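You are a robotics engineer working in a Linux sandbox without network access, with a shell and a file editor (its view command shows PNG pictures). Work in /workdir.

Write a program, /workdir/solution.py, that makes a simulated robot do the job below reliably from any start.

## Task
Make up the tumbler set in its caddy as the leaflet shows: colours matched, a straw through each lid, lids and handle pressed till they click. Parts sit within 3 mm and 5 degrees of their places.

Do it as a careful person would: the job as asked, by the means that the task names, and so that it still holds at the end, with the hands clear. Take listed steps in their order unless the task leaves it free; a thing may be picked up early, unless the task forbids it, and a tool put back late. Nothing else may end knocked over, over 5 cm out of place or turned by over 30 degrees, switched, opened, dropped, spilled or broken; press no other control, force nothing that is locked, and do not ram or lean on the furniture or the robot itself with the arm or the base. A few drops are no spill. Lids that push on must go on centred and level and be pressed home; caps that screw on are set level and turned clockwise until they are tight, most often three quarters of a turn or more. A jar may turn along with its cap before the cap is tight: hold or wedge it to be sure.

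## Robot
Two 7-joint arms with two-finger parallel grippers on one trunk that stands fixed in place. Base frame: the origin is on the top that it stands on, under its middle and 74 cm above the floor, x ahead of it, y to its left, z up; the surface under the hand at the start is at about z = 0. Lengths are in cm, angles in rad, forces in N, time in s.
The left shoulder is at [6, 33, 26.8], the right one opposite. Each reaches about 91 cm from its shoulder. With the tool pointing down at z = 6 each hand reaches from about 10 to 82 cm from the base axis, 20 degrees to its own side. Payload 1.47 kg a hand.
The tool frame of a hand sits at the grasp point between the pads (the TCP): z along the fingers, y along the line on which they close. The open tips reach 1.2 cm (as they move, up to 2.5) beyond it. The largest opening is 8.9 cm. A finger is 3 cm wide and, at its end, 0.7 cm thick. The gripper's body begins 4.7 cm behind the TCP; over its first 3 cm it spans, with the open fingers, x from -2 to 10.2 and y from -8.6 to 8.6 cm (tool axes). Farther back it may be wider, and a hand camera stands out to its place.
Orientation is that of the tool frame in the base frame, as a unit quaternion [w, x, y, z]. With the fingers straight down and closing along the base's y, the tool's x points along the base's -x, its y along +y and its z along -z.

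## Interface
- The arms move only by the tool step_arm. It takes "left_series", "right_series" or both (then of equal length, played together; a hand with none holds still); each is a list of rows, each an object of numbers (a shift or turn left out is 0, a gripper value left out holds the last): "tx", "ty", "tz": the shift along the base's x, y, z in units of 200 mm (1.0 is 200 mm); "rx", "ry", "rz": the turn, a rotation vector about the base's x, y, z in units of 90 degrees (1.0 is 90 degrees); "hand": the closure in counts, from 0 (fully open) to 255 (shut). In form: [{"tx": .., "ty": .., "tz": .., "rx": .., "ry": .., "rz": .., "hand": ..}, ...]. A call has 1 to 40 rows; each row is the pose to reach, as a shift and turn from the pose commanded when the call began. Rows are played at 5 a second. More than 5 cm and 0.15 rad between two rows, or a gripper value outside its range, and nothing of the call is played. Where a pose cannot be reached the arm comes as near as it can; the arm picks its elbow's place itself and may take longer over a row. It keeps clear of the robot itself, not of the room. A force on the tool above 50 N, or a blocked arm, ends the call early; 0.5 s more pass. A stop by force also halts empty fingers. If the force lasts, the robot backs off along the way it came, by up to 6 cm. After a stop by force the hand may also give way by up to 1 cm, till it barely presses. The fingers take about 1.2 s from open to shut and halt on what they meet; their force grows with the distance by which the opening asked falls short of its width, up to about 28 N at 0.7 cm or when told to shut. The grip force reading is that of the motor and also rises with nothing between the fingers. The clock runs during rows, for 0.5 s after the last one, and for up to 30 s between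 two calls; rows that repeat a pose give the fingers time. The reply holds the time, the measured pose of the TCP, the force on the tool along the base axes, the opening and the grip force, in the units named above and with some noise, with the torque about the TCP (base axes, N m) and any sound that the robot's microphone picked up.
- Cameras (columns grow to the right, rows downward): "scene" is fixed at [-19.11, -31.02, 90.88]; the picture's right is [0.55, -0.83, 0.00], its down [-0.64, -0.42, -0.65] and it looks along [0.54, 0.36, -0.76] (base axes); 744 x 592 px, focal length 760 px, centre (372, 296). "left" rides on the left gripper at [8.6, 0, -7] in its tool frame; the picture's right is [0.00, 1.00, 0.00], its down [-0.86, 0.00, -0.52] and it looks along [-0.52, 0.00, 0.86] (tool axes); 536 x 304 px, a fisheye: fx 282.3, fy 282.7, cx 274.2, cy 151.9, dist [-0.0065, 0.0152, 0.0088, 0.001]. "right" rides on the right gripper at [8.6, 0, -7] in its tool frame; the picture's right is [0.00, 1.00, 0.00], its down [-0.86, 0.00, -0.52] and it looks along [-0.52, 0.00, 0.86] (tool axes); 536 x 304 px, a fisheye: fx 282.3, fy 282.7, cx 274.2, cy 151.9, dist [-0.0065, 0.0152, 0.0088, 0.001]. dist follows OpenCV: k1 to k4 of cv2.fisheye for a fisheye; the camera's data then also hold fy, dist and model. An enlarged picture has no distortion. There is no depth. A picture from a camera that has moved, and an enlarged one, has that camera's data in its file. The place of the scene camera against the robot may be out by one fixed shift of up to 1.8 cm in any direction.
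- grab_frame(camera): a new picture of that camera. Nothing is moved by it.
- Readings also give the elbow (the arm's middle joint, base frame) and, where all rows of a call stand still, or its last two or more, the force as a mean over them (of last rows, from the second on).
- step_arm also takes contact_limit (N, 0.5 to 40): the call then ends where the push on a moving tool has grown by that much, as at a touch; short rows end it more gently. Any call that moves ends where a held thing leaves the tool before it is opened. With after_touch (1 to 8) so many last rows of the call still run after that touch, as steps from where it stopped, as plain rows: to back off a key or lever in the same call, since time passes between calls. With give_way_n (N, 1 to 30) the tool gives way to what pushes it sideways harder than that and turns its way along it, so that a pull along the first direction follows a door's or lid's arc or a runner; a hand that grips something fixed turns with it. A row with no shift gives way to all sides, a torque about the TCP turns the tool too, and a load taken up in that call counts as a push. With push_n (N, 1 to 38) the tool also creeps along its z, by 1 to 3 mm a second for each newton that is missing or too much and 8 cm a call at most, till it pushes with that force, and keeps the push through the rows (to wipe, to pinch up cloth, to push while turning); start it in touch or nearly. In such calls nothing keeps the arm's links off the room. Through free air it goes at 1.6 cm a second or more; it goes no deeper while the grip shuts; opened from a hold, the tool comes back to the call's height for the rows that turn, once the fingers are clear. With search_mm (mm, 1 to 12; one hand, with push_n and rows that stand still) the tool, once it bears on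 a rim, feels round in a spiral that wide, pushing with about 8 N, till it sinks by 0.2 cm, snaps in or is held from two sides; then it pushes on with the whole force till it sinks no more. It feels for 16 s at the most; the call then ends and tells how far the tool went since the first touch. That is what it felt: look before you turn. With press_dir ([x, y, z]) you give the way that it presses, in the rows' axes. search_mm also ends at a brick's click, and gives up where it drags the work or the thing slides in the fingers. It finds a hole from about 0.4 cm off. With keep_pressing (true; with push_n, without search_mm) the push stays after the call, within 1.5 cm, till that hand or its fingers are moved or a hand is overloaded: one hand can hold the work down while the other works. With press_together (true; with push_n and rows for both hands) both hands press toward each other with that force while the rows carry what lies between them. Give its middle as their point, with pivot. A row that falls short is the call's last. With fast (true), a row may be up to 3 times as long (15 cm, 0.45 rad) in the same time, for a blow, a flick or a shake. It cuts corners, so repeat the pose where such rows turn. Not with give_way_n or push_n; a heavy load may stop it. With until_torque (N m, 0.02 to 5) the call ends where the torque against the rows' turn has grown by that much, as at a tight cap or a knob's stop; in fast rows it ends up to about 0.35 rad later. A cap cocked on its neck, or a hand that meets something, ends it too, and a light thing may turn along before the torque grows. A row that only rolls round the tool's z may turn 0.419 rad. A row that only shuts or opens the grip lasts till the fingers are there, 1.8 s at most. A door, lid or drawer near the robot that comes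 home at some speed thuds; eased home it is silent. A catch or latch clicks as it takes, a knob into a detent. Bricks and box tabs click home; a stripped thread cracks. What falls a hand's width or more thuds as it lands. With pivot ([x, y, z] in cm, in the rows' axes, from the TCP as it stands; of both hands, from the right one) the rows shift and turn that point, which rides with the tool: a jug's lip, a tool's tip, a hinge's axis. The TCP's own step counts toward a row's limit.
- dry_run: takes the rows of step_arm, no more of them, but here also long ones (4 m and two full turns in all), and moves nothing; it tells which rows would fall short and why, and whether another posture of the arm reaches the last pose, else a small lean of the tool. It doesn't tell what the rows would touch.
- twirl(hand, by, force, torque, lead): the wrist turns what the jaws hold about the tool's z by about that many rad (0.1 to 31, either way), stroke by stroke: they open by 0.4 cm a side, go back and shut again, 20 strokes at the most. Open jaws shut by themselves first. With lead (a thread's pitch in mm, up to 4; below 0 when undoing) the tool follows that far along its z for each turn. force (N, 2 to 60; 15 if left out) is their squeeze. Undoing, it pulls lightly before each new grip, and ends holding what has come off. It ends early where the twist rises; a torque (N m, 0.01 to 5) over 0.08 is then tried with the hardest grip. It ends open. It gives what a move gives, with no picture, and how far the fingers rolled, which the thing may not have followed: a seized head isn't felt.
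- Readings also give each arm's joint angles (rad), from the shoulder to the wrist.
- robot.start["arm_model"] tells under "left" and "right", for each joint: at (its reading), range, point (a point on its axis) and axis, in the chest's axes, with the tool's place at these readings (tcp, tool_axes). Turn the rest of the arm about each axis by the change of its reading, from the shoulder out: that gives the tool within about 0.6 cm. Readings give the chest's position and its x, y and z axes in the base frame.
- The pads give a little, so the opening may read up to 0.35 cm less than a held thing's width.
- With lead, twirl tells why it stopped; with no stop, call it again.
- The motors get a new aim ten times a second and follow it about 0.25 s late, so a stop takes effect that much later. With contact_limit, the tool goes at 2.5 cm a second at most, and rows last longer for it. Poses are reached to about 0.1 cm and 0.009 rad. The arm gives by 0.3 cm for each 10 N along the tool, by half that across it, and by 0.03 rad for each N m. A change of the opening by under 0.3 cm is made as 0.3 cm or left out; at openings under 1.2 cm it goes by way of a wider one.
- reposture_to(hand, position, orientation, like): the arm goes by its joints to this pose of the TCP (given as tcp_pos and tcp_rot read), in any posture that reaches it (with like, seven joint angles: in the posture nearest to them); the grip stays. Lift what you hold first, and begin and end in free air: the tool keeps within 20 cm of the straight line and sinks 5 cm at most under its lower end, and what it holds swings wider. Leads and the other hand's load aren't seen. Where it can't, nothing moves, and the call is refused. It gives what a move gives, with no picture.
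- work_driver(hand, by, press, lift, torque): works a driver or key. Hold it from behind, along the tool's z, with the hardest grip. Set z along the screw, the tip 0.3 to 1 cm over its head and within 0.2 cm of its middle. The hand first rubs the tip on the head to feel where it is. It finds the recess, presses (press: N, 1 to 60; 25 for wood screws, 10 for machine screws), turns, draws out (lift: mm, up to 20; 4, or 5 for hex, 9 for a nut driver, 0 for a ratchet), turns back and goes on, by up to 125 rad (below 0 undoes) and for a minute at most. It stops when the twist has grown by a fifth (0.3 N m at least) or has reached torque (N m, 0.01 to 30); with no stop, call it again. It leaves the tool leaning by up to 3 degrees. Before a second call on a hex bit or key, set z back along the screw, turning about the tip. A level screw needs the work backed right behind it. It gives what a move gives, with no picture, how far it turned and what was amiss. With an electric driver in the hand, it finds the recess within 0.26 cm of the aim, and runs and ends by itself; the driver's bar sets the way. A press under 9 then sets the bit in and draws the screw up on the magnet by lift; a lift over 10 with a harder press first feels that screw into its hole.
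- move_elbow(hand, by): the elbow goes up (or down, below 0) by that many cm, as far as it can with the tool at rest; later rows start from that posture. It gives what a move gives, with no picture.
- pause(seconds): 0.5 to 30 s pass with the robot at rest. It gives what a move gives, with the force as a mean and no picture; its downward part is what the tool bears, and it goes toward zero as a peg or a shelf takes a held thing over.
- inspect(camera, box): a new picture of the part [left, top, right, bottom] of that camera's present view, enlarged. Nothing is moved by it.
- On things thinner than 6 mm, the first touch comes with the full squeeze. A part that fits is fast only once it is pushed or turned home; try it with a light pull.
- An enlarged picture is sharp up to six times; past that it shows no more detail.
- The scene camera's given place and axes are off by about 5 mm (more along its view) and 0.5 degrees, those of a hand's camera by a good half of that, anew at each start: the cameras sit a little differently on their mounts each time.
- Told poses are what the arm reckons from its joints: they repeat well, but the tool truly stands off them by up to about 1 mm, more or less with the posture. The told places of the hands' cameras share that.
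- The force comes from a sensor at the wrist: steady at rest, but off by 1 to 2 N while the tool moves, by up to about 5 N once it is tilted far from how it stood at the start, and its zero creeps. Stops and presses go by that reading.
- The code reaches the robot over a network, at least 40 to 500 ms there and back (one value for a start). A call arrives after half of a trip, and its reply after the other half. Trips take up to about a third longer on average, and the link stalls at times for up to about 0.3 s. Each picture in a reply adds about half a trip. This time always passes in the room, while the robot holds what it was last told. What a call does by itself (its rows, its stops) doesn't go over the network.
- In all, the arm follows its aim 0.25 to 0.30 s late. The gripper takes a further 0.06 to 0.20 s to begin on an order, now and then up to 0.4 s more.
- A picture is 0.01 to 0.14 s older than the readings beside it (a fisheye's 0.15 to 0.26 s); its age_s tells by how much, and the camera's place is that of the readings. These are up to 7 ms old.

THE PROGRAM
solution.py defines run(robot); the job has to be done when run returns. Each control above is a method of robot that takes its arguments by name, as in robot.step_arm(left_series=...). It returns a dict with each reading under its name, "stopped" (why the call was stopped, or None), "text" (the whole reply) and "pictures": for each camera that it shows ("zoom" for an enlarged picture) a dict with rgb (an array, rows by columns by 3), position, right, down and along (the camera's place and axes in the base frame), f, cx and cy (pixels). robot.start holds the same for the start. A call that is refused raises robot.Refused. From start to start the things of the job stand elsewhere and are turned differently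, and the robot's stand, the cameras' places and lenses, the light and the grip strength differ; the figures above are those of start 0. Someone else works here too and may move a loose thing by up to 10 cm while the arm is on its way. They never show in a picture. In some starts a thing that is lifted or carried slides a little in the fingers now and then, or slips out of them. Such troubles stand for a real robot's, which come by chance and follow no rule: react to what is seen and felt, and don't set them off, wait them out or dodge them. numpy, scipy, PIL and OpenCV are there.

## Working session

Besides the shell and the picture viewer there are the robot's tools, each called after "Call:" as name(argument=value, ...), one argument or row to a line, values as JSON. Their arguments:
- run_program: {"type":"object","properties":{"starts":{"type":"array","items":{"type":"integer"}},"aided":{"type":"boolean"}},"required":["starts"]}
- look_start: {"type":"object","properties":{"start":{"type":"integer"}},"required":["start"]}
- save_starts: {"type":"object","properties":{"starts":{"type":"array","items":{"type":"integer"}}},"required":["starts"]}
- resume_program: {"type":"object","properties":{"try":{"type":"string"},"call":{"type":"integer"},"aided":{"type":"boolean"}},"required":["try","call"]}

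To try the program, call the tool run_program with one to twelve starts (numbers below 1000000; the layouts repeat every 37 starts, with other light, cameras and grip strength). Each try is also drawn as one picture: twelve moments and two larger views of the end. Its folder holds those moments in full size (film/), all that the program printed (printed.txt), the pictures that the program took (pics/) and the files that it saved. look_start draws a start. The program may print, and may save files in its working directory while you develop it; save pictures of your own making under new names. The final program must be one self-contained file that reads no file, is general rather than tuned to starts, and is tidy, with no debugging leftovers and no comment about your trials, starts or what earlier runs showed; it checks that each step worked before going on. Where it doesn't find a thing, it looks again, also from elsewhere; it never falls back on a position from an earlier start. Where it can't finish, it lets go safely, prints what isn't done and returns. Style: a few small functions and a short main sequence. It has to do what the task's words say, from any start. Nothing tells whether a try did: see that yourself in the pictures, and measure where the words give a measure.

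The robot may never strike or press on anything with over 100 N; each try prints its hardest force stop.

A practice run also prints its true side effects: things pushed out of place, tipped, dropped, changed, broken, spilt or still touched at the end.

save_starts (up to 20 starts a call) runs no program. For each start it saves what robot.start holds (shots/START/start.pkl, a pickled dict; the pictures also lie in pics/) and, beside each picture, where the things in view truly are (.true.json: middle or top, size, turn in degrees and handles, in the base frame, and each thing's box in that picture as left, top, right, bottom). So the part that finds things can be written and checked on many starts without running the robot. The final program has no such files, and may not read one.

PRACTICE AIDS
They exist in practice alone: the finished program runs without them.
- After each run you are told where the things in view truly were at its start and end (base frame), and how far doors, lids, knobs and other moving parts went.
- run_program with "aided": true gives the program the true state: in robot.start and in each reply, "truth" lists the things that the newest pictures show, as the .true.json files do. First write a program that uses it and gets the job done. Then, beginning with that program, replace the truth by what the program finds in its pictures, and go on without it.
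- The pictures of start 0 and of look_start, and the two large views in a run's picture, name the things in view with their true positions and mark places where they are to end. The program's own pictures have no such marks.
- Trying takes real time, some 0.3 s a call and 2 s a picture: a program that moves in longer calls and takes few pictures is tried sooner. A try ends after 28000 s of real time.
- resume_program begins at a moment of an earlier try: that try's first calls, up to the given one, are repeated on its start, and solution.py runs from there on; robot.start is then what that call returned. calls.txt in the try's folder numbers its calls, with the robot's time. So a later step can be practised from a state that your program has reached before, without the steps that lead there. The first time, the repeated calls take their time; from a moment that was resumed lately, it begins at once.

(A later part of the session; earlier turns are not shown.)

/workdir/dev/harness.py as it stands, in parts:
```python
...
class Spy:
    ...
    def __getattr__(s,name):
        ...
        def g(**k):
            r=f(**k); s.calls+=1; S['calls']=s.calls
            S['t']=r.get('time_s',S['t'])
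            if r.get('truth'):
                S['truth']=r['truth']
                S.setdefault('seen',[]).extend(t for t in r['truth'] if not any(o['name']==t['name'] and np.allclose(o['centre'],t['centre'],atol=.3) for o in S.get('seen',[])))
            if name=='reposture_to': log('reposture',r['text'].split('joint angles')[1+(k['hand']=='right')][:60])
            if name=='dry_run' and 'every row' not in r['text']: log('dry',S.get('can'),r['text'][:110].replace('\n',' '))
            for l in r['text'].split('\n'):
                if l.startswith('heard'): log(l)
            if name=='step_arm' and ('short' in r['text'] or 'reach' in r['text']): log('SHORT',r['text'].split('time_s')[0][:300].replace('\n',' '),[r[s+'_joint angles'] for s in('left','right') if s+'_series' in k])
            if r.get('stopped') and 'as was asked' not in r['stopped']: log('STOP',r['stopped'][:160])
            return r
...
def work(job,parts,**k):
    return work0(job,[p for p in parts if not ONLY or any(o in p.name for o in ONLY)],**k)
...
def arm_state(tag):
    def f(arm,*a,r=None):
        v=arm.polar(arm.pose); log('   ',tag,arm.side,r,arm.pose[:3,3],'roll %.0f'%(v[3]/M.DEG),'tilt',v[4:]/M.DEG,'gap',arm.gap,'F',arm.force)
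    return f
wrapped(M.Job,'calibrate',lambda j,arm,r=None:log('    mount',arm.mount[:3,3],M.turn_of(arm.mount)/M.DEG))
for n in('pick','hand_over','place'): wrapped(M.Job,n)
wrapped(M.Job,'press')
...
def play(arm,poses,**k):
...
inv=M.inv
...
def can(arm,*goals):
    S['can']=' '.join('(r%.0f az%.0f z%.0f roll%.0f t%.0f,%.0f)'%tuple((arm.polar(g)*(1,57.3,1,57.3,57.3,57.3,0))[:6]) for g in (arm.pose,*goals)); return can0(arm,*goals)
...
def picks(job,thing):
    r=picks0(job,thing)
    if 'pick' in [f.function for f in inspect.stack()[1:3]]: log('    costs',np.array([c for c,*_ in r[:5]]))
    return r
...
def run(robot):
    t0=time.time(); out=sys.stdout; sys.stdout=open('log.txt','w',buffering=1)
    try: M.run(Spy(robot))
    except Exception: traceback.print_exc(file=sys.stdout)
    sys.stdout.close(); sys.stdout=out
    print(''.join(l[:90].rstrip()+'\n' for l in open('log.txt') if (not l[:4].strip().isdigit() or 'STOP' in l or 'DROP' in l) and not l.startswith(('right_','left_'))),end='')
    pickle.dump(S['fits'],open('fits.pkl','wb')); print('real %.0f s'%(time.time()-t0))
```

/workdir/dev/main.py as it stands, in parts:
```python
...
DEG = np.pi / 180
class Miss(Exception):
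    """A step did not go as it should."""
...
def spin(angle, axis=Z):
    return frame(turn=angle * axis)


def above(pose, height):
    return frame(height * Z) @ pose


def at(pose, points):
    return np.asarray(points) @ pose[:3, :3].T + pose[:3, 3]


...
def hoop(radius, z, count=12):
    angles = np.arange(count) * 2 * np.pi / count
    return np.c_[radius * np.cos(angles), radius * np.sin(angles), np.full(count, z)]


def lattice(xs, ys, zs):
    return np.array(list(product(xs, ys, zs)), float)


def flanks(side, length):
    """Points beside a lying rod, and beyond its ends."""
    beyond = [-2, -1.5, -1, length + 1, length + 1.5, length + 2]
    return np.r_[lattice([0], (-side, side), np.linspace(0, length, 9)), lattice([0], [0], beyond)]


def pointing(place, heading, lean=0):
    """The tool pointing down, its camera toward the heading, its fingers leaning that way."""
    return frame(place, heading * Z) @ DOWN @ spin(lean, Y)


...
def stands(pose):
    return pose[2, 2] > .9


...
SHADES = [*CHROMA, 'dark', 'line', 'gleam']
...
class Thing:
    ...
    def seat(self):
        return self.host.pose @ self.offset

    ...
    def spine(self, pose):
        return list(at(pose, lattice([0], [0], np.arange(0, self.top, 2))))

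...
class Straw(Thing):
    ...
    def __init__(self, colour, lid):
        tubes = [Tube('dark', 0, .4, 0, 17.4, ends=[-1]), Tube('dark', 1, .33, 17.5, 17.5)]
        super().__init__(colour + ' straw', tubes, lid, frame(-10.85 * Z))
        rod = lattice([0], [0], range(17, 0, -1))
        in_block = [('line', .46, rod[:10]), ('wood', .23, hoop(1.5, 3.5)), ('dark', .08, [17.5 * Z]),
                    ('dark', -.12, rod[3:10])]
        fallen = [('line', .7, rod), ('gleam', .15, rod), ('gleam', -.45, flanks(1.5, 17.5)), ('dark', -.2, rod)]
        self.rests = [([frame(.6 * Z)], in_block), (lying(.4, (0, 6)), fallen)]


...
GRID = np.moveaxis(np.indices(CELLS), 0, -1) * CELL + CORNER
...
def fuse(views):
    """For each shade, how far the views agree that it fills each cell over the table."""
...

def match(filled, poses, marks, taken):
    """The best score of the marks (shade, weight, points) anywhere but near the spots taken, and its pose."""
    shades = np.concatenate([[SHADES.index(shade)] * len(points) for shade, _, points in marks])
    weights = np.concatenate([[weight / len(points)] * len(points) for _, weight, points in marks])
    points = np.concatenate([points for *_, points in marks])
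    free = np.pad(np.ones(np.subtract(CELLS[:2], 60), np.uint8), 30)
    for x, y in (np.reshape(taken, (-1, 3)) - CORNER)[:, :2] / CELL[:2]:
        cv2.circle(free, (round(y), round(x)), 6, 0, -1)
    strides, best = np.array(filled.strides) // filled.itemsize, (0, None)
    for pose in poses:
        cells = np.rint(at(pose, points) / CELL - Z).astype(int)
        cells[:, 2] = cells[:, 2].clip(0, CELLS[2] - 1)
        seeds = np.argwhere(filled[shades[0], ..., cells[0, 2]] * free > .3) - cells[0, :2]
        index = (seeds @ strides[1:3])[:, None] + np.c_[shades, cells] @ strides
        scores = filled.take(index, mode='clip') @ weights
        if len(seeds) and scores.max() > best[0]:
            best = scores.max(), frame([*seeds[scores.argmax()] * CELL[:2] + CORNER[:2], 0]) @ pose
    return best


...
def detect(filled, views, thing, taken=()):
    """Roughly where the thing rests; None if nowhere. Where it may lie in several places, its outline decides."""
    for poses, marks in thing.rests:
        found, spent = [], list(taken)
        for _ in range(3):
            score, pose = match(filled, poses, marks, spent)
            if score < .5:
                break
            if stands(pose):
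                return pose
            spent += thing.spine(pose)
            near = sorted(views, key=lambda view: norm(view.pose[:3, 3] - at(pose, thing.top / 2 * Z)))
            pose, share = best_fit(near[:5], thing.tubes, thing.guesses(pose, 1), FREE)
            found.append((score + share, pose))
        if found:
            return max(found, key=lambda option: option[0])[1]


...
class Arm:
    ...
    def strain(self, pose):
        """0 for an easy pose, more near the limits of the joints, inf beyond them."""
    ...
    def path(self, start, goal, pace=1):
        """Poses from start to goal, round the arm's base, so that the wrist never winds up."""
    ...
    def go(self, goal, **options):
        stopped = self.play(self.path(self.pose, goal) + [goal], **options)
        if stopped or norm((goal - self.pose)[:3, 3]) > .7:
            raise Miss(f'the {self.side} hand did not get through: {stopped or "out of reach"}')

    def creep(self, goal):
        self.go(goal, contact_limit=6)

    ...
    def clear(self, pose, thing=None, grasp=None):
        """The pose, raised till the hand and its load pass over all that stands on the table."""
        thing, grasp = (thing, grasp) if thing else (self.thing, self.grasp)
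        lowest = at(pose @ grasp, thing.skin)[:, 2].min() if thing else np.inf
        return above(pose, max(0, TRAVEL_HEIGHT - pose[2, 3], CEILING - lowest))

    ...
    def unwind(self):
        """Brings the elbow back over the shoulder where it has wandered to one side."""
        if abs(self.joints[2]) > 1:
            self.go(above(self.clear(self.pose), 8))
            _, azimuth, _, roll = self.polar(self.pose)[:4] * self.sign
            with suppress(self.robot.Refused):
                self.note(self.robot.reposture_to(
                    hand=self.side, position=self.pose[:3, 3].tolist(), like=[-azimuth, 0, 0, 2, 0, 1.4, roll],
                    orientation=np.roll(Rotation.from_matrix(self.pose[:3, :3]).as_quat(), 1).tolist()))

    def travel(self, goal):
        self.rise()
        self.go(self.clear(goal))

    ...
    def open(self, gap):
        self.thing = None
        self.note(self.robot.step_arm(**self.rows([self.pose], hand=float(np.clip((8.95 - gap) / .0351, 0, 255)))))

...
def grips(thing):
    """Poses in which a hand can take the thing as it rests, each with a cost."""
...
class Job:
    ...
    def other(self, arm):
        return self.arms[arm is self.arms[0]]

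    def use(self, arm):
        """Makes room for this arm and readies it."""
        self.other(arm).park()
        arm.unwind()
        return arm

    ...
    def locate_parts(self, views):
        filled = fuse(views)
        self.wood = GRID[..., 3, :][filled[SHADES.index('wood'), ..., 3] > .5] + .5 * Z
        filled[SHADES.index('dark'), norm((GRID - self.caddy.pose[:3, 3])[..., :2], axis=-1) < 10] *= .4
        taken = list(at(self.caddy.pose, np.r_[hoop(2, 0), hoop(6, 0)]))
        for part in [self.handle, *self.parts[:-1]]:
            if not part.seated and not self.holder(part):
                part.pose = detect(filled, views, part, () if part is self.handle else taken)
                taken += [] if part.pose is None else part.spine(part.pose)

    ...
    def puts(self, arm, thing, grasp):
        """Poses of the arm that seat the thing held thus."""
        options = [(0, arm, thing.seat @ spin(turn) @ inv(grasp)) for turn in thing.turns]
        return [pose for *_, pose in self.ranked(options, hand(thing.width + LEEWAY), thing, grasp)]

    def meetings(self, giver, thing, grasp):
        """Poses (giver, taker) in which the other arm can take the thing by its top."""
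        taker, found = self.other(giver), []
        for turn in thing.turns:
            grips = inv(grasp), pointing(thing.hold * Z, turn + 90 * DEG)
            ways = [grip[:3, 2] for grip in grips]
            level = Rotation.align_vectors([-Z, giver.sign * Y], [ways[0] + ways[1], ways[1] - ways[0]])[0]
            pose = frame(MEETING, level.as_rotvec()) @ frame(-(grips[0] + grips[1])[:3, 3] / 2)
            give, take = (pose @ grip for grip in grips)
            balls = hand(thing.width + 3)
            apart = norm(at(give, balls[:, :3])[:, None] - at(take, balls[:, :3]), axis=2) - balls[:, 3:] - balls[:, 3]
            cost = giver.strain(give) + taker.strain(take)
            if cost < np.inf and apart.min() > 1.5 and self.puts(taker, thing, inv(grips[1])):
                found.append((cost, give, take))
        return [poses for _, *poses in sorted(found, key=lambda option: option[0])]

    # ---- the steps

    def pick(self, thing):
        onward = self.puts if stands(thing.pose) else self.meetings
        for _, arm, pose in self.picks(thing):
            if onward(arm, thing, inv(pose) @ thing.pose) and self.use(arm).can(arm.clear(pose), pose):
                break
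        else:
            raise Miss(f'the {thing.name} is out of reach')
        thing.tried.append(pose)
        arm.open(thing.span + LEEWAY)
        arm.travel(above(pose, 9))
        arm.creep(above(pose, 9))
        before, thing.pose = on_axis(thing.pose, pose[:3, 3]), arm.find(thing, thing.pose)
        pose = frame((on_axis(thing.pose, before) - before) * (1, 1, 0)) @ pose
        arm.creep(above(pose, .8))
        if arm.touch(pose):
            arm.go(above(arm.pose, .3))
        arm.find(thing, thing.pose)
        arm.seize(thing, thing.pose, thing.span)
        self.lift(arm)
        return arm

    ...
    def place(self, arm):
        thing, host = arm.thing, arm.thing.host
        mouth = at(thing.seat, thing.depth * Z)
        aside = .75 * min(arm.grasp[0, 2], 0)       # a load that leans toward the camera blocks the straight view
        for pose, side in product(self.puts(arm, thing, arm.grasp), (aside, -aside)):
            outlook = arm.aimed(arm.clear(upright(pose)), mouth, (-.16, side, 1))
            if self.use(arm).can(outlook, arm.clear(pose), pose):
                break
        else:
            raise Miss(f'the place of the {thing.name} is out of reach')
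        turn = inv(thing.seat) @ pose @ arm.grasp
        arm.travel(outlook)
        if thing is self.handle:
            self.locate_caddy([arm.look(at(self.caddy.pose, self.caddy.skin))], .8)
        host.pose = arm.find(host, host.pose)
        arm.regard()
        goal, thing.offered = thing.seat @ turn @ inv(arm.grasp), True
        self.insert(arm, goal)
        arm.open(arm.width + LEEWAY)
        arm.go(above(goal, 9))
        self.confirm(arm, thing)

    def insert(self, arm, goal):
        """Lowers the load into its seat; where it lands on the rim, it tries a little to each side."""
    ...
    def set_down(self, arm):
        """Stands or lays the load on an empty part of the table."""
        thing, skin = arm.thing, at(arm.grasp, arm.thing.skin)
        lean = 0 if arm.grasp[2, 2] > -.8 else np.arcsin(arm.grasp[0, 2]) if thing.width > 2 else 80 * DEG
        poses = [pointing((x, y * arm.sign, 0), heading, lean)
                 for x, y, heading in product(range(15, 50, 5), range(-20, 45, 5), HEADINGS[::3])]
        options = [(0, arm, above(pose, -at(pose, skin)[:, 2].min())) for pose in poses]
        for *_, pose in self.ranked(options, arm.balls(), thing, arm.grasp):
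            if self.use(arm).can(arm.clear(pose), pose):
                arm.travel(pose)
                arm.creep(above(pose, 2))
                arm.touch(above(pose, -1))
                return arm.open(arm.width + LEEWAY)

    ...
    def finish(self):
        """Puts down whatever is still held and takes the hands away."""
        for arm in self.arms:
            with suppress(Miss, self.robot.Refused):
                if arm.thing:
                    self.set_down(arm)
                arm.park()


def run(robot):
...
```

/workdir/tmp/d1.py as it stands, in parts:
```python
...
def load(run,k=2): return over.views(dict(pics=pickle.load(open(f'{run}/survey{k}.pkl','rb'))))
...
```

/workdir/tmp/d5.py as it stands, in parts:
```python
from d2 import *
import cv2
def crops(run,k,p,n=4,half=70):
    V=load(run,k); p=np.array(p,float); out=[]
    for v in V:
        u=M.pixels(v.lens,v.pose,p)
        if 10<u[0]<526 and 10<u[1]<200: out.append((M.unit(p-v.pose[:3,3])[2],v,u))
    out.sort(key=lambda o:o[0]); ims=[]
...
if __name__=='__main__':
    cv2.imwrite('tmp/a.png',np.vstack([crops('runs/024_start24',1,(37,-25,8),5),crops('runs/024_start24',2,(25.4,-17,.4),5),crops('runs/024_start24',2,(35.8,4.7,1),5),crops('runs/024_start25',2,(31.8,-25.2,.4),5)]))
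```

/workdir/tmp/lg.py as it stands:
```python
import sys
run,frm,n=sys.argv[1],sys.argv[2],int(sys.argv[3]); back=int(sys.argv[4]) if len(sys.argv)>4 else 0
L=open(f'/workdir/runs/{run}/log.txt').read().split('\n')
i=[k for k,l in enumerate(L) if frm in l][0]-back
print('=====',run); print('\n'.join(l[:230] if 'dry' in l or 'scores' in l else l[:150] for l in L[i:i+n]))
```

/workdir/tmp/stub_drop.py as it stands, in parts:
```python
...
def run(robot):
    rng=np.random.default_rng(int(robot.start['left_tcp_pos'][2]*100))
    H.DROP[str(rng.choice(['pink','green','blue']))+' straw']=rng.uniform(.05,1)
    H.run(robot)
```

View /workdir/runs/027_start21/film.png

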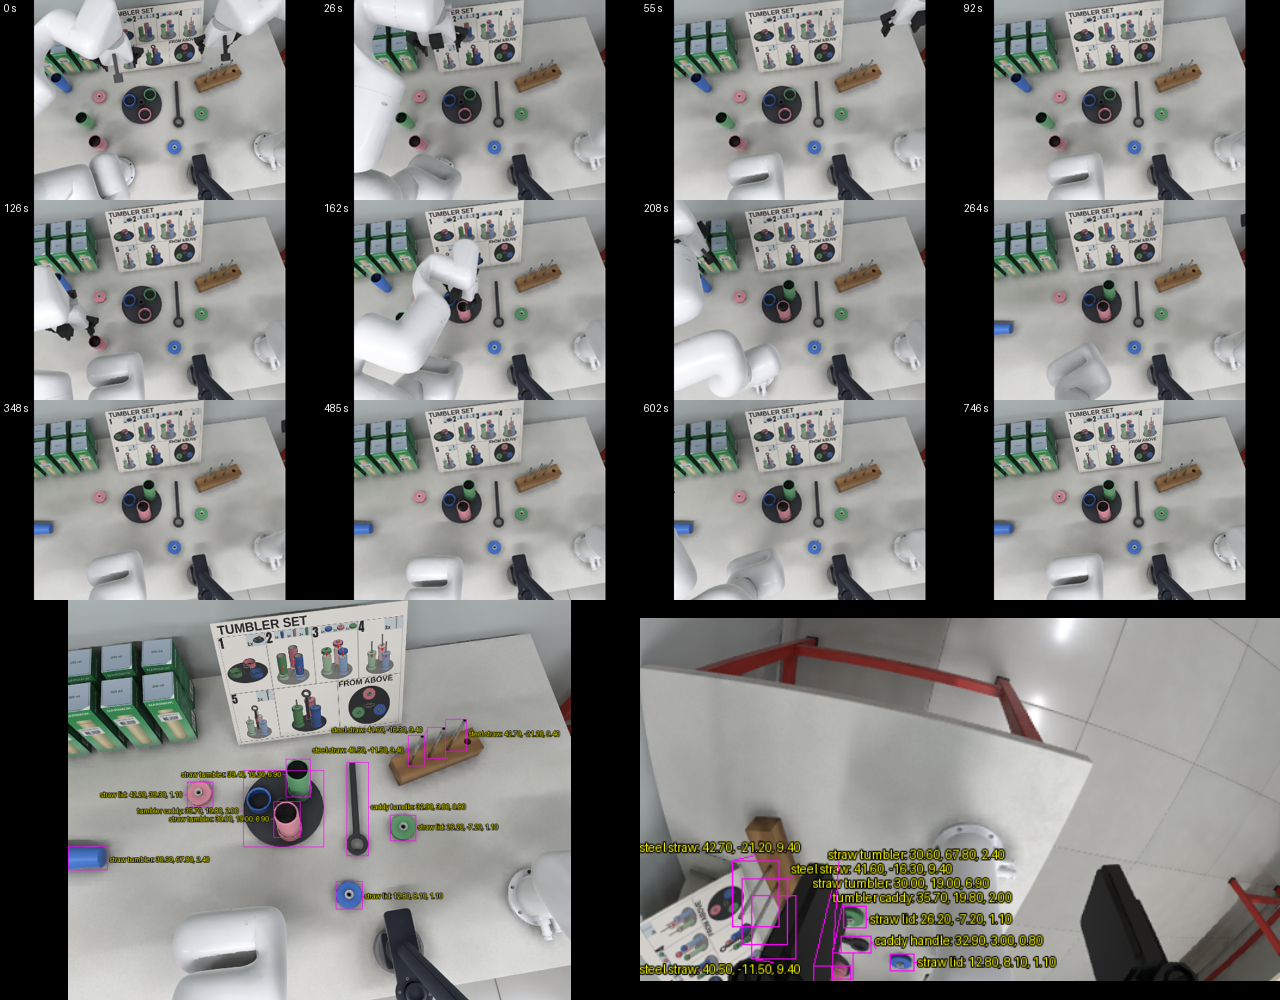

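```bash
cd /workdir && python tmp/lg.py 027_start27 'TEST DROP' 42 0 | cut -c1-200 | grep -v -E ' dry |detect|fallen|locate_c'; grep -E 'scores' runs/027_start22/log.txt | tail -6 | cut -c1-200; cat > tmp/d15.py <<'EOF'
from d5 import *
rows=[]
for run,k,p in (('runs/027_start22',4,(44.6,9.6,.4)),('runs/027_start27',2,(29.9,13.1,1))):
    F=M.fuse(load(run,k)); i,j=((np.array(p[:2])-M.CORNER[:2])/.5).astype(int)
    a=np.hstack([cv2.resize((F[s,i-30:i+30,j-30:j+30,0]*255).astype(np.uint8),(300,300))[::-1,::-1] for s in (5,6)])[...,None].repeat(3,2)
    c=crops(run,k,p,8); rows+=[np.hstack([a,c[:,:900]]),c[:,900:]]
cv2.imwrite('tmp/a.png',np.vstack(rows))
EOF
python tmp/d15.py
```

```text
===== 027_start27
 277   534 TEST DROP green straw [31.19 10.58 37.55]
 278   536 heard: thud
 281   542   after drop [('straw', [29.9, 13.1, 1.0], 90), ('straw', [39.3, -11.2, 9.4], 0), ('straw', [39.5, 13.4, 10.0], 1)]
Trouble: test drop
 283   545 survey
 312   611     scores dark120:1.23 dark600:1.01 dark600:0.57 dark600:0.46 line1:0.70 line1:0.40 line240:0.53 line240:0.50
 312   611     gs:(39.0,-11.0) bs:(37.3,17.9 ax[-0.86 -0.51  0.01]) hh:(29.2,-14.4 ax[ 0.08 -1.   -0.01])
 312   611 pick green straw
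 312   611     costs [0.   0.01 0.02 0.04 0.07]
 317   633   fit#49 pick q0.74 d[ 0.03 -0.11  0.  ] t[0. 0. 0.] -> [ 39.03 -11.11   0.6 ]
 319   639     touch right False [ 39.13 -11.08  17.1 ] roll -3 tilt [-0.25 -0.05 -0.  ] gap 2.6 F [ 0.1  0.4 -0.3]
 320   639   fit#50 pick q0.75 d[-0.12 -0.06  0.  ] t[0. 0. 0.] -> [ 38.91 -11.17   0.6 ]
 321   641     seize right None [ 39.13 -11.08  17.13] roll -3 tilt [-0.25 -0.05 -0.  ] gap 0.78 F [0.2 0.3 0. ]
 323   644 place right
 326   647   fit#51 place q0.97 d[0.14 0.18 0.  ] t[ 0.  0. -0.] -> [29.87 16.87 12.1 ]
 327   647   fit#52 regard q0.85 d[ 0.04 -0.03  0.09] t[-0.1  0.7  0. ] -> [27.66 13.64 36.4 ]
 327   647     held green straw truth-est [0.38 0.07 0.08] tilt 0 est 0.7
 329   652      foot [ 0.04  0.05 15.56]
 332   666     touch right True [29.97 16.93 17.72] roll -9 tilt [-0.45  0.88  0.  ] gap 0.78 F [-0.1  0.   0.9]
 332   666      foot [-0.11  0.01 -0.14]
 335   669   fit#53 confirm q0.46 d[ 0.05 -0.04  0.  ] t[ 0.  0. -0.] -> [29.87 16.93  1.25]
 335   669 pick blue straw
 335   669     costs [33.4  34.01 42.62 42.88 47.92]
Trouble: the right hand did not get through: stopped in row 5 (right hand): the force on the tool changed by as much as was asked; the commanded pose 
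 342   684 survey
 372   752     scores dark120:1.21 dark600:1.02 dark600:0.46 line1:0.44 line240:0.52 line240:0.46
 372   752     bs:(37.5,18.1 ax[-0.85 -0.52 -0.02]) hh:(29.2,-14.4 ax[ 0.08 -1.   -0.01])
 372   752 pick blue straw
 372   752     costs [37.77 38.41 49.02 49.29 52.11]
Trouble: the right hand did not get through: stopped in row 5 (right hand): the force on the tool changed by as much as was asked; the commanded pose 
 379   783 survey
 391   787     scores dark120:1.23 dark600:1.00 dark600:0.43 line1:0.69 line1:0.61 line1:0.37 line240:0.49
 475   958     scores dark120:1.22 dark600:1.01 dark600:0.44 line1:0.34 line240:0.47
 505  1031     scores dark120:1.22 dark600:1.00 dark600:0.45 line1:0.37 line240:0.47
 537  1107     scores dark120:1.21 dark600:1.00 dark600:0.41 line1:0.35 line240:0.49
 567  1182     scores dark120:1.24 dark600:0.99 dark600:0.44 line1:0.36 line240:0.47
 597  1254     scores dark120:1.22 dark600:1.01 dark600:0.44 line1:0.35 line240:0.47
```

View /workdir/tmp/a.png

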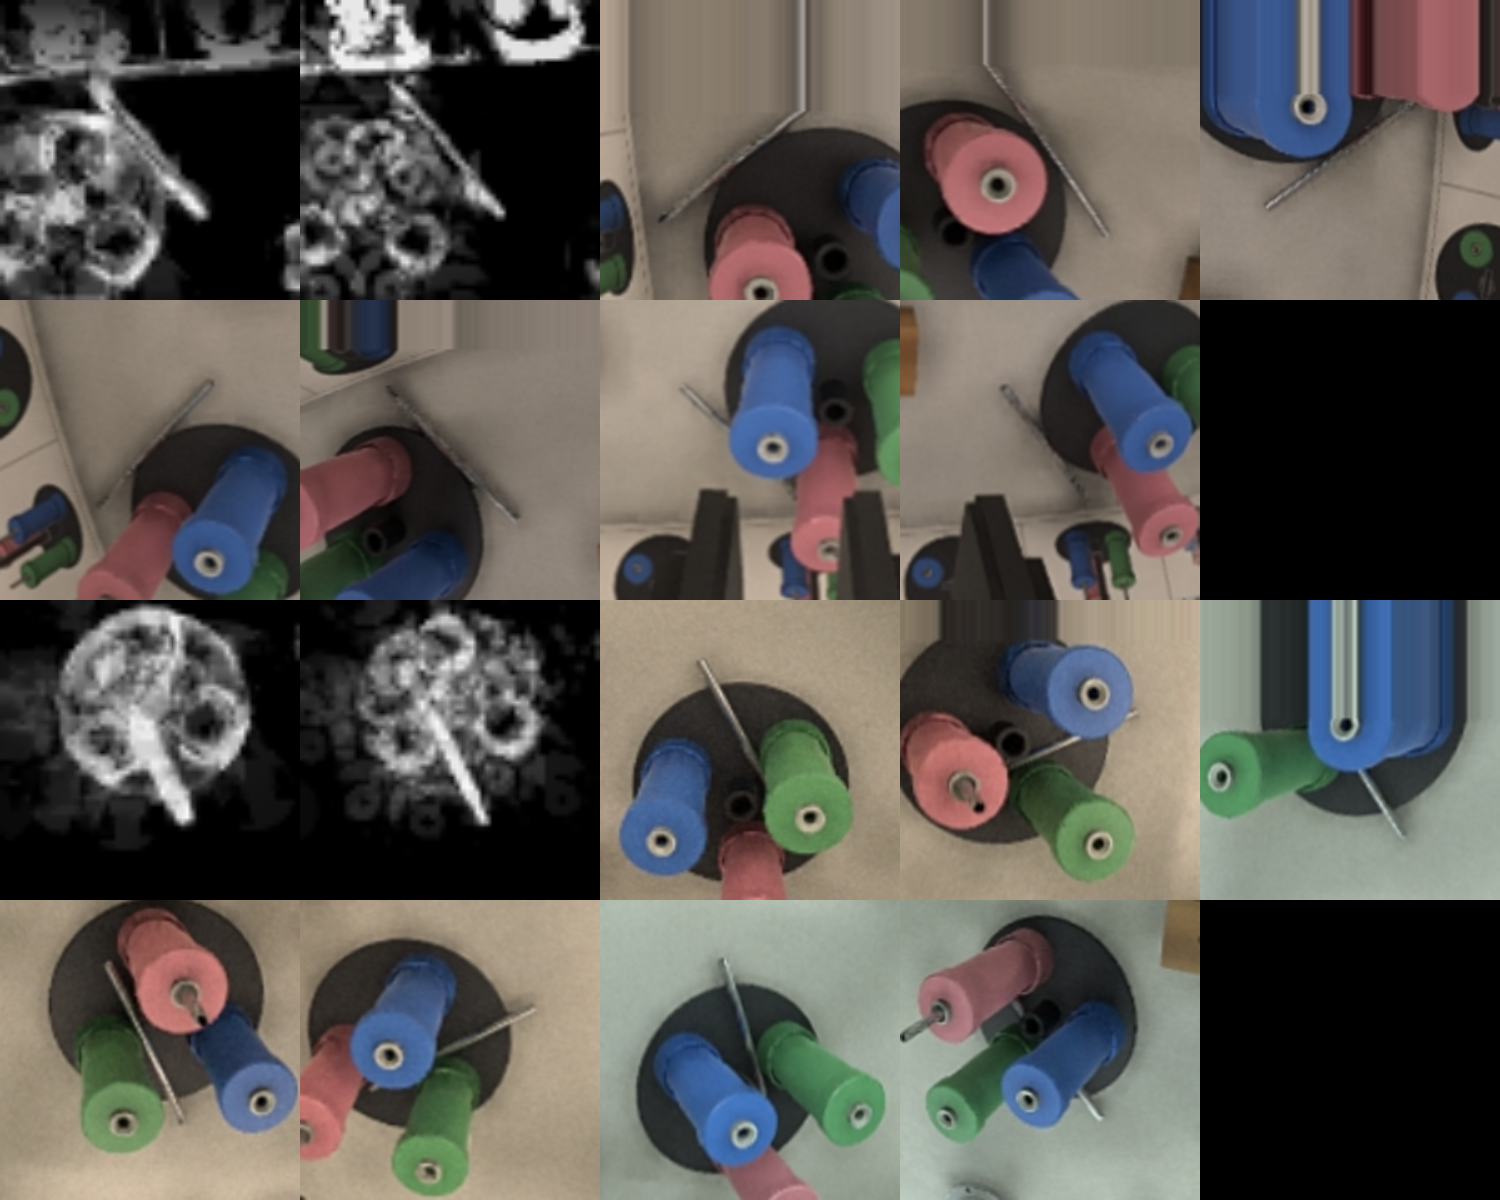

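```bash
cd /workdir && python - <<'EOF'
s=open('dev/main.py').read()
def rep(a,b):
    global s
    assert s.count(a)==1,a
    s=s.replace(a,b)
rep("""        rod = lattice([0], [0], range(17, 0, -1))
        in_block = [('line', .46, rod[:10]), ('wood', .23, hoop(1.5, 3.5)), ('dark', .08, [17.5 * Z]),
                    ('dark', -.12, rod[3:10])]
        fallen = [('line', .7, rod), ('gleam', .15, rod), ('gleam', -.45, flanks(1.5, 17.5)), ('dark', -.2, rod)]
""","""        rod, elbow_room = lattice([0], [0], range(1, 18)), lattice([0], (-4, 4), (-3, 0, 3))
        in_block = [('line', .46, rod[:6:-1]), ('wood', .23, hoop(1.5, 3.5)), ('dark', .08, [17.5 * Z]),
                    ('dark', -.12, rod[7:14])]
        fallen = [('line', .85, rod), ('gleam', .18, rod), ('gleam', -.5, flanks(1.5, 17.5)), ('dark', -.25, rod),
                  ('line', -.1, elbow_room)]
""")
rep("""            if stands(pose):
                return pose
            spent""","""            if stands(pose) or thing.girth < 1:
                return pose
            spent""")
rep("""            self.go(above(self.clear(self.pose), 8))
""","""            self.play(self.path(self.pose, above(self.clear(self.pose), 8)))
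""")
rep("""            if cost < np.inf and apart.min() > 1.5 and self.puts(taker, thing, inv(grips[1])):
""","""            if cost < np.inf and apart.min() > 1.5:
""")
rep("""    # ---- the steps

    def pick(self, thing):
        onward = self.puts if stands(thing.pose) else self.meetings
        for _, arm, pose in self.picks(thing):
            if onward(arm, thing, inv(pose) @ thing.pose) and self.use(arm).can(arm.clear(pose), pose):
""","""    def leads_on(self, arm, thing, grasp, direct):
        \"\"\"Whether the thing, held thus, can be brought upright and, if direct, on to its seat.\"\"\"
        if stands(thing.pose):
            return not direct or self.puts(arm, thing, grasp)
        if not direct or self.puts(self.other(arm), thing, inv(pointing(thing.hold * Z, 90 * DEG))):
            return self.meetings(arm, thing, grasp)

    # ---- the steps

    def pick(self, thing):
        for direct, (_, arm, pose) in product((True, False), self.picks(thing)):
            if self.leads_on(arm, thing, inv(pose) @ thing.pose, direct) and self.use(arm).can(arm.clear(pose), pose):
""")
rep("""        arm.travel(above(pose, 9))
        arm.creep(above(pose, 9))
""","""        arm.travel(above(pose, 9))
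        arm.unwind()
        arm.creep(above(pose, 9))
""")
rep("""        else:
            raise Miss(f'the place of the {thing.name} is out of reach')
""","""        else:
            self.set_down(arm)
            raise Miss(f'the {arm.side} hand cannot bring the {thing.name} to its place')
""")
rep('''        """Stands or lays the load on an empty part of the table."""''','''        """Stands or lays the load on an empty part of the table, where the other hand can reach it too."""''')
rep("else 80 * DEG","else 72 * DEG")
rep("""        options = [(0, arm, above(pose, -at(pose, skin)[:, 2].min())) for pose in poses]
""","""        poses = [above(pose, -at(pose, skin)[:, 2].min()) for pose in poses]
        options = [(min(self.other(arm).strain(pose), 5), arm, pose) for pose in poses]
""")
open('dev/main.py','w').write(s)
s=open('dev/harness.py').read()
rep("for n in('pick','hand_over','place'):","for n in('pick','hand_over','place','set_down'):")
rep("'gap',arm.gap,'F',arm.force)","'gap',arm.gap,'F',arm.force,'j',np.round(arm.joints[:3],1))")
s+='''
def resumed(robot,seated=(),clicked=True):
    """A Job for a resumed try."""
    r=robot.pause(seconds=.5); r['pictures']={s:robot.grab_frame(camera=s)['pictures'][s] for s in('left','right')}; robot.start=r
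    job=M.Job(robot)
    for p in job.parts:
        if any(k in p.name for k in seated): p.seated=p.clicked=True
    return job
def go_on(seated):
    def prog(robot):
        job=resumed(robot,seated)
        for parts in (job.tumblers, job.lids, job.straws, [job.handle]):
            if not job.work(parts,tries=4): break
        job.finish(); print('left:',[p.name for p in job.parts if not p.done])
    M.run=prog
'''
open('dev/harness.py','w').write(s)
EOF
cat > solution.py <<'EOF'
import sys
sys.path.insert(0,'/workdir/dev')
import harness as H
H.go_on(['pink tumbler','green tumbler']); H.ONLY+=['tumbler']
run=H.run
EOF
```

```text
(no output)
```

Call:
resume_program(
  try="027_start21",
  call=146,
  aided=true,
)

```text
start 21: the program ran to its end; ended at 602 s after 158 calls; force stops 0; side effects: none; picture: runs/030_start21/film.png
truly, at the start (base frame, cm): tumbler caddy middle [35.4, 19.8, 2.0], turned 98.0 degrees; straw tumbler middle [29.4, 44.8, 6.3], turned 31.0 degrees; steel straw middle [40.5, -11.5, 9.4], turned -77.0 degrees; straw tumbler middle [18.9, 39.8, 6.3], turned 56.0 degrees; steel straw middle [41.6, -16.3, 9.4], turned -77.0 degrees; straw tumbler middle [49.4, 55.0, 6.3], turned -134.0 degrees; steel straw middle [42.7, -21.2, 9.4], turned -77.0 degrees; straw lid middle [26.2, -7.2, 1.1], turned 20.0 degrees; straw lid middle [42.2, 39.3, 1.1], turned 29.0 degrees; straw lid middle [12.8, 8.1, 1.1], turned -177.0 degrees; caddy handle middle [32.9, 3.0, 0.8], turned -97.0 degrees; straw block middle [42.2, -18.8, 2.3], turned -77.0 degrees; tumbler leaflet middle [63.3, 7.8, 13.3], turned -91.0 degrees; tumbler box middle [60.9, 42.3, 9.5], turned -90.0 degrees; tumbler box middle [60.9, 51.2, 9.5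], turned -91.0 degrees; tumbler box middle [70.0, 42.3, 9.5], turned -93.0 degrees
truly, at the end (base frame, cm): tumbler caddy middle [35.8, 19.8, 2.0], turned 98.0 degrees; straw tumbler middle [39.4, 15.3, 6.9], turned -20.0 degrees; steel straw middle [40.5, -11.5, 9.4], turned -77.0 degrees; straw tumbler middle [30.1, 19.0, 6.9], turned 18.0 degrees; steel straw middle [41.6, -16.3, 9.4], turned -77.0 degrees; straw tumbler middle [38.0, 25.2, 6.9], turned -97.0 degrees; steel straw middle [42.7, -21.2, 9.4], turned -77.0 degrees; straw lid middle [26.2, -7.2, 1.1], turned 20.0 degrees; straw lid middle [42.2, 39.3, 1.1], turned 29.0 degrees; straw lid middle [12.8, 8.1, 1.1], turned -177.0 degrees; caddy handle middle [32.9, 3.0, 0.8], turned -97.0 degrees
left
Trouble: the right hand cannot bring the blue tumbler to its place
left: ['pink lid', 'green lid', 'blue lid', 'pink straw', 'green straw', 'blue straw', 'ha
real 250 s
```

```bash
cd /workdir && grep -E '^ *[0-9]+ +[0-9]+ (place|pick|survey)' runs/027_start22/log.txt | tail -12 | tr '\n' ';'; sed -i "s/and not l.startswith(('right_','left_'))/and not l.startswith(('right','left_','righ\\\\n','left\\\\n'))/; s/log('reposture',r\['text'\].split('joint angles')\[1+(k\['hand'\]=='right')\]\[:60\])/log('reposture',k['hand'],r[k['hand']+'_joint angles'])/" dev/harness.py; cat > solution.py <<'EOF'
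import sys
sys.path.insert(0,'/workdir/dev')
import harness as H
H.go_on(['tumbler','lid','pink straw','green straw'])
run=H.run
EOF
```

```text
 343   693 pick pink straw; 358   725 place left; 365   736 survey; 391   787 pick pink straw; 402   818 place right; 418   846 pick green straw; 433   878 place left; 447   904 survey; 477   974 survey; 507  1045 survey; 539  1123 survey; 569  1197 survey;
```

Call:
resume_program(
  try="027_start27",
  call=335,
  aided=true,
)

```text
start 27: the program ran to its end; ended at 1074 s after 191 calls; force stops 0; side effects: none; picture: runs/031_start27/film.png
truly, at the start (base frame, cm): tumbler caddy middle [33.5, 12.7, 2.0], turned -81.0 degrees; straw tumbler middle [52.2, 47.4, 6.3], turned -84.0 degrees; steel straw middle [40.8, -6.4, 9.4], turned -105.0 degrees; straw tumbler middle [42.7, 39.1, 6.3], turned -36.0 degrees; steel straw middle [39.6, -11.2, 9.4], turned -105.0 degrees; straw tumbler middle [14.8, 43.1, 6.3], turned 73.0 degrees; steel straw middle [38.3, -16.0, 9.4], turned -105.0 degrees; straw lid middle [17.2, -7.4, 1.1], turned -15.0 degrees; straw lid middle [14.9, 21.2, 1.1], turned 140.0 degrees; straw lid middle [21.2, 34.3, 1.1], turned 109.0 degrees; caddy handle middle [30.4, -25.8, 0.8], turned -175.0 degrees; tumbler leaflet middle [63.7, 14.3, 13.3], turned -87.0 degrees; straw block middle [38.9, -13.6, 2.3], turned -105.0 degrees; tumbler box middle [60.9, 42.3, 9.5], turned -90.0 degrees
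truly, at the end (base frame, cm): tumbler caddy middle [33.9, 12.4, 2.0], turned -81.0 degrees; straw tumbler middle [30.2, 16.8, 6.9], turned 165.0 degrees; steel straw middle [32.0, 7.0, 10.0], turned -105.0 degrees; straw tumbler middle [39.7, 13.4, 6.9], turned -12.0 degrees; steel straw middle [30.2, 16.7, 10.0], turned -80.0 degrees; straw tumbler middle [31.9, 7.0, 6.9], turned -37.0 degrees; steel straw middle [39.6, 13.3, 10.0], turned -96.0 degrees; straw lid middle [30.2, 16.8, 13.2], turned 19.0 degrees; straw lid middle [39.7, 13.4, 13.2], turned 134.0 degrees; straw lid middle [31.9, 7.0, 13.2], turned 73.0 degrees; caddy handle middle [33.9, 12.4, 12.2], turned -81.0 degrees
Trouble: the blue straw is not where it should be
left: []
real 359 s
```

Call:
resume_program(
  try="027_start22",
  call=475,
  aided=true,
)

```text
start 22: the program ran to its end; ended at 1319 s after 337 calls; force stops 0; side effects: none; picture: runs/032_start22/film.png
truly, at the start (base frame, cm): tumbler caddy middle [38.3, 17.4, 2.0], turned -95.0 degrees; straw tumbler middle [36.9, 34.8, 6.3], turned 169.0 degrees; steel straw middle [33.5, -8.0, 9.4], turned -90.0 degrees; straw tumbler middle [22.6, 23.3, 6.3], turned 117.0 degrees; steel straw middle [33.5, -13.0, 9.4], turned -90.0 degrees; straw tumbler middle [44.7, 39.9, 6.3], turned -175.0 degrees; steel straw middle [33.5, -18.0, 9.4], turned -90.0 degrees; straw lid middle [42.8, -9.9, 1.1], turned -142.0 degrees; straw lid middle [19.5, 40.2, 1.1], turned -143.0 degrees; straw lid middle [43.9, 52.0, 1.1], turned -51.0 degrees; caddy handle middle [18.8, -14.5, 0.8], turned 26.0 degrees; tumbler leaflet middle [62.4, 13.9, 13.3], turned -85.0 degrees; straw block middle [33.5, -15.5,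 2.3], turned -90.0 degrees; tumbler box middle [60.9, 42.3, 9.5], turned -90.0 degrees; tumbler box middle [70.0, 42.3, 9.5], turned -93.0 degrees; tumbler box middle [60.9, 51.2, 9.5], turned -91.0 degrees
truly, at the end (base frame, cm): tumbler caddy middle [38.4, 17.3, 2.0], turned -96.0 degrees; straw tumbler middle [36.0, 22.6, 6.9], turned 147.0 degrees; steel straw middle [36.0, 22.5, 10.0], turned -52.0 degrees; straw tumbler middle [44.2, 16.7, 6.9], turned 35.0 degrees; steel straw middle [46.3, 9.9, 0.4], turned -44.0 degrees; straw tumbler middle [35.0, 12.5, 6.9], turned 95.0 degrees; steel straw middle [44.1, 16.7, 10.0], turned 68.0 degrees; straw lid middle [36.0, 22.6, 13.2], turned -150.0 degrees; straw lid middle [44.2, 16.7, 13.2], turned 79.0 degrees; straw lid middle [35.0, 12.5, 13.2], turned -139.0 degrees; caddy handle middle [18.7, -14.7, 0.8], turned 27.0 degrees
Trouble: the blue straw is out of reach
Trouble: the blue straw is out of reach
Trouble: the blue straw is out of reach
Trouble: the blue straw is out of reach
left: ['blue straw', 'handle']
real 479 s
```

```bash
cd /workdir && python tmp/lg.py 031_start27 'pick blue' 26 0 | cut -c1-190 | grep -v -E ' dry |detect|fallen|locate_c' | head -40;  python tmp/lg.py 032_start22 'pick blue' 3 2 | cut -c1-200 | head -8; grep ' dry ' runs/032_start22/log.txt | cut -c1-240 | head -8;  grep -c ' dry ' runs/032_start22/log.txt
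```

```text
===== 031_start27
  60   788 pick blue straw
  60   788     costs [4.81 5.04 5.29 5.3  5.5 ]
  65   805   fit#5 pick q0.29 d[ 0.09 -0.17 -0.05] t[ 0.5  0.2 -0. ] -> [21.03  8.83  0.31]
Trouble: the blue straw is not where it should be
  67   809 survey
  83   839 reposture right [-1.278, -0.454, -0.016, 1.735, -0.002, 1.862, 0.012]
  94   863 reposture right [0.426, 0.122, 0.037, 1.084, -0.009, 1.932, -1.117]
  98   870     scores dark120:1.21 dark600:1.01 dark600:0.47 line1:0.40 line240:0.66
  98   870     bs:(21.0,9.0 ax[0.91 0.41 0.  ]) hh:(29.2,-14.4 ax[ 0.08 -1.   -0.01])
  98   870 pick blue straw
  98   870     costs [5.26 5.51 5.7  6.04 6.19]
 104   898   fit#8 pick q0.36 d[ 0.06 -0.    0.73] t[ 0.9 -0.2 -0. ] -> [21.67  9.29  0.34]
 106   904     touch right False [22.63  9.68  3.14] roll -45 tilt [  0.04 -29.76   0.  ] gap 2.57 F [-0.4  0.7 -0.8] j [0.4 0.4 0.9]
 107   904   fit#9 pick q0.49 d[-0.01 -0.03 -0.06] t[0. 0. 0.] -> [21.63  9.25  0.35]
 108   906     seize right None [22.64  9.67  3.14] roll -45 tilt [  0.02 -29.87  -0.  ] gap 0.78 F [-0.2  1.  -0.6] j [0.4 0.4 0.9]
 110   909 hand_over right
 117   922   fit#10 hand_over q0.74 d[-0.21  0.32 -0.02] t[ 0.  -0.4 -0. ] -> [32.83 -6.96 36.53]
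 120   928     seize left None [32.86  7.27 44.92] roll -2 tilt [-41.63 -42.47   0.  ] gap 0.81 F [-0.2  0.   0.1] j [ 0.5 -0.7 -0.2]
 124   939 place left
 127   942   fit#11 place q0.98 d[-0.11  0.09  0.  ] t[0. 0. 0.] -> [31.89  7.03 12.1 ]
 128   942   fit#12 regard q0.89 d[-0.06  0.06 -0.14] t[-0.1  1.7  0. ] -> [29.51  9.77 36.71]
 128   942     held blue straw truth-est [ 0.06 -0.09  0.16] tilt 179 est 1.8
 130   947      foot [-0.07 -0.04 15.54]
===== 032_start22
  60  1068     scores dark120:1.20 dark600:1.01 dark600:0.45 line1:0.38 line240:0.58
  60  1068     bs:(-5.0,-33.0 ax[0.89 0.45 0.1 ]) hh:(13.4,-4.5 ax[ 0.45 -0.89 -0.02])
  60  1068 pick blue straw
  61  1068 dry (r32 az-36 z36 roll-120 t-0,-0) (r62 az-93 z30 roll-60 t-0,-15) (r62 az-93 z3 roll-60 t-0,-15) left hand would fall short: row 4, 5, 6, 7 (row 4: the arm would meet the other arm; short by 1.1 cm and 0.0 r
  62  1068 dry (r32 az-36 z36 roll-120 t-0,-0) (r61 az-92 z30 roll-61 t-0,-0) (r61 az-92 z3 roll-61 t-0,-0) left hand would fall short: row 4, 5, 6, 7 (row 4: the arm would meet the other arm; short by 2.8 cm and 0.0 r
  63  1068 dry (r32 az-36 z36 roll-120 t-0,-0) (r62 az-93 z30 roll120 t-0,0) (r62 az-93 z3 roll120 t-0,0) left hand would fall short: row 6, 7, 8, 9 (row 6: the arm would meet the other arm; short by 5.8 cm and 0.297
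  64  1068 dry (r32 az-36 z36 roll-120 t-0,-0) (r63 az-94 z30 roll121 t-0,15) (r63 az-94 z3 roll121 t-0,15) left hand would fall short: row 6, 7, 8, 9 (row 6: the arm would meet the other arm; short by 7.3 cm and 0.349
  65  1068 dry (r32 az-36 z36 roll-120 t-0,-0) (r64 az-96 z30 roll123 t-0,15) (r64 az-96 z3 roll123 t-0,15) left hand would fall short: row 6, 7, 8, 9 (row 6: the arm would meet the other arm; short by 8.7 cm and 0.419
  66  1068 dry (r32 az-36 z36 roll-120 t-0,-0) (r63 az-94 z30 roll121 t-0,0) (r63 az-94 z3 roll121 t-0,0) left hand would fall short: row 6, 7, 8, 9 (row 6: the arm would meet the other arm; short by 7.2 cm and 0.349
  67  1068 dry (r32 az-36 z36 roll-120 t-0,-0) (r65 az-97 z30 roll124 t-0,15) (r65 az-97 z3 roll124 t-0,15) left hand would fall short: row 6, 7, 8, 9 (row 6: the arm would meet the other arm; short by 10.0 cm and 0.47
  68  1068 dry (r32 az-36 z36 roll-120 t-0,-0) (r63 az-94 z30 roll-59 t-0,-15) (r63 az-94 z3 roll-59 t-0,-15) left hand would fall short: row 4, 5, 6, 7 (row 4: the arm would meet the other arm; short by 2.4 cm and 0.017
184
```

```bash
cd /workdir && python - <<'EOF'
s=open('dev/main.py').read()
def rep(a,b):
    global s
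    assert s.count(a)==1,a
    s=s.replace(a,b)
rep("""        filled[SHADES.index('dark'), norm((GRID - self.caddy.pose[:3, 3])[..., :2], axis=-1) < 10] *= .4
""","""        filled[SHADES.index('dark'), cells_near(self.caddy.pose[:3, 3], 10)] *= .4
        for arm in self.arms:
            filled[SHADES.index('line'), cells_near(arm.base, 11)] = 0
""")
rep("""def match(filled""","""def cells_near(point, radius):
    return norm((GRID - point)[..., :2], axis=-1) < radius


def match(filled""")
open('dev/main.py','w').write(s)
EOF
cat > tmp/d16.py <<'EOF'
from d7 import *
def one(a):
    run,k=a; T,seated=pickle.load(open(f'{run}/truth{k}.pkl','rb')); V=load(run,k); F=M.fuse(V)
    for y in (33,-33): F[5,M.cells_near((6,y,0),11)]=0
    c=[t for t in T if 'caddy' in t['name'] and 'handle' not in t['name']][0]; S=M.Straw('p',None)
    taken=list(np.r_[hoop(2,0),hoop(6,0)]+c['centre']); h=[t for t in T if 'handle' in t['name']][0]
    taken+=[np.array(h['centre'])+d*M.at(M.spin((h['yaw']+90)*M.DEG),M.X) for d in range(-11,12,2)]
    txt='%s %d %s'%(run[5:],k,[t['centre'][:2] for t in T if t['name']=='steel straw' and t['tilt']>60][-1:])
    for _ in range(4):
        s,P=M.match(F,*S.rests[1],taken); taken+=S.spine(P); txt+=' %.2f(%.0f,%.0f>%.0f,%.0f)'%(s,*P[:2,3],*M.at(P,17.5*Z)[:2])
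    return txt
if __name__=='__main__':
    L=[('runs/032_start22',k) for k in(1,2,3,4)]+[('runs/027_start22',k) for k in(4,5,6)]+[('runs/027_start24',2),('runs/027_start25',3),('runs/027_start27',2),('runs/027_start35',3),('runs/027_start35',4)]
    print('\n'.join(Pool(2).map(one,L)))
EOF
python tmp/d16.py
```

```text
032_start22 1 [[46.3, 9.9]] 0.47(40,3>48,19) 0.46(36,-28>38,-10) 0.45(52,36>51,18) 0.44(54,12>51,30)
032_start22 2 [[46.3, 9.9]] 0.49(40,4>52,16) 0.41(-3,0>-20,1) 0.41(14,-56>32,-56) 0.41(52,9>53,26)
032_start22 3 [[46.3, 9.9]] 0.60(40,4>52,16) 0.45(36,-28>38,-11) 0.44(52,-56>35,-56) 0.44(51,34>52,16)
032_start22 4 [[46.3, 9.9]] 0.52(40,2>51,16) 0.48(53,17>41,5) 0.45(52,36>51,18) 0.45(-2,0>-20,0)
027_start22 4 [[44.6, 9.6]] 0.48(51,14>37,3) 0.46(37,-6>37,-24) 0.45(-3,0>-20,0) 0.43(36,-27>37,-10)
027_start22 5 [[44.6, 9.6]] 0.47(37,4>50,15) 0.46(37,-9>37,-26) 0.43(52,2>53,19) 0.42(52,26>52,9)
027_start22 6 [[44.6, 9.6]] 0.47(37,4>51,15) 0.44(52,9>53,26) 0.44(52,4>53,21) 0.41(33,-56>16,-56)
027_start24 2 [[42.3, -8.9]] 0.75(48,-16>36,-3) 0.53(34,-22>23,-36) 0.52(40,-35>40,-18) 0.51(52,-3>52,14)
027_start25 3 [[28.6, 12.2]] 0.68(22,20>33,6) 0.43(40,12>30,-2) 0.41(28,-6>37,9) 0.39(53,-7>53,10)
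027_start27 2 [[29.9, 13.1]] 0.62(22,8>37,17) 0.53(38,-26>43,-10) 0.48(44,-5>40,-22) 0.47(41,20>26,11)
027_start35 3 [[14.3, -4.7]] 0.72(6,-2>23,-7) 0.60(2,-0>18,-6) 0.53(30,-38>39,-23) 0.50(-2,2>14,-5)
027_start35 4 [[14.4, -4.7]] 0.69(6,-2>23,-7) 0.59(2,-1>19,-6) 0.57(30,-40>38,-24) 0.54(-1,2>15,-6)
```

```bash
cd /workdir && python - <<'EOF'
s=open('dev/main.py').read()
a="[('line', .85, rod), ('gleam', .18, rod), ('gleam', -.5, flanks(1.5, 17.5)), ('dark', -.25, rod),"
assert a in s
s=s.replace(a,"[('line', .95, rod), ('gleam', .2, rod), ('gleam', -.55, flanks(1.5, 17.5)), ('dark', -.28, rod),")
open('dev/main.py','w').write(s)
EOF
sed "s/+' straw'/+' lid'/" tmp/stub_drop.py > solution.py; cat solution.py
```

```text
import sys
sys.path.insert(0,'/workdir/dev')
import harness as H, numpy as np
def run(robot):
    rng=np.random.default_rng(int(robot.start['left_tcp_pos'][2]*100))
    H.DROP[str(rng.choice(['pink','green','blue']))+' lid']=rng.uniform(.05,1)
    H.run(robot)
```

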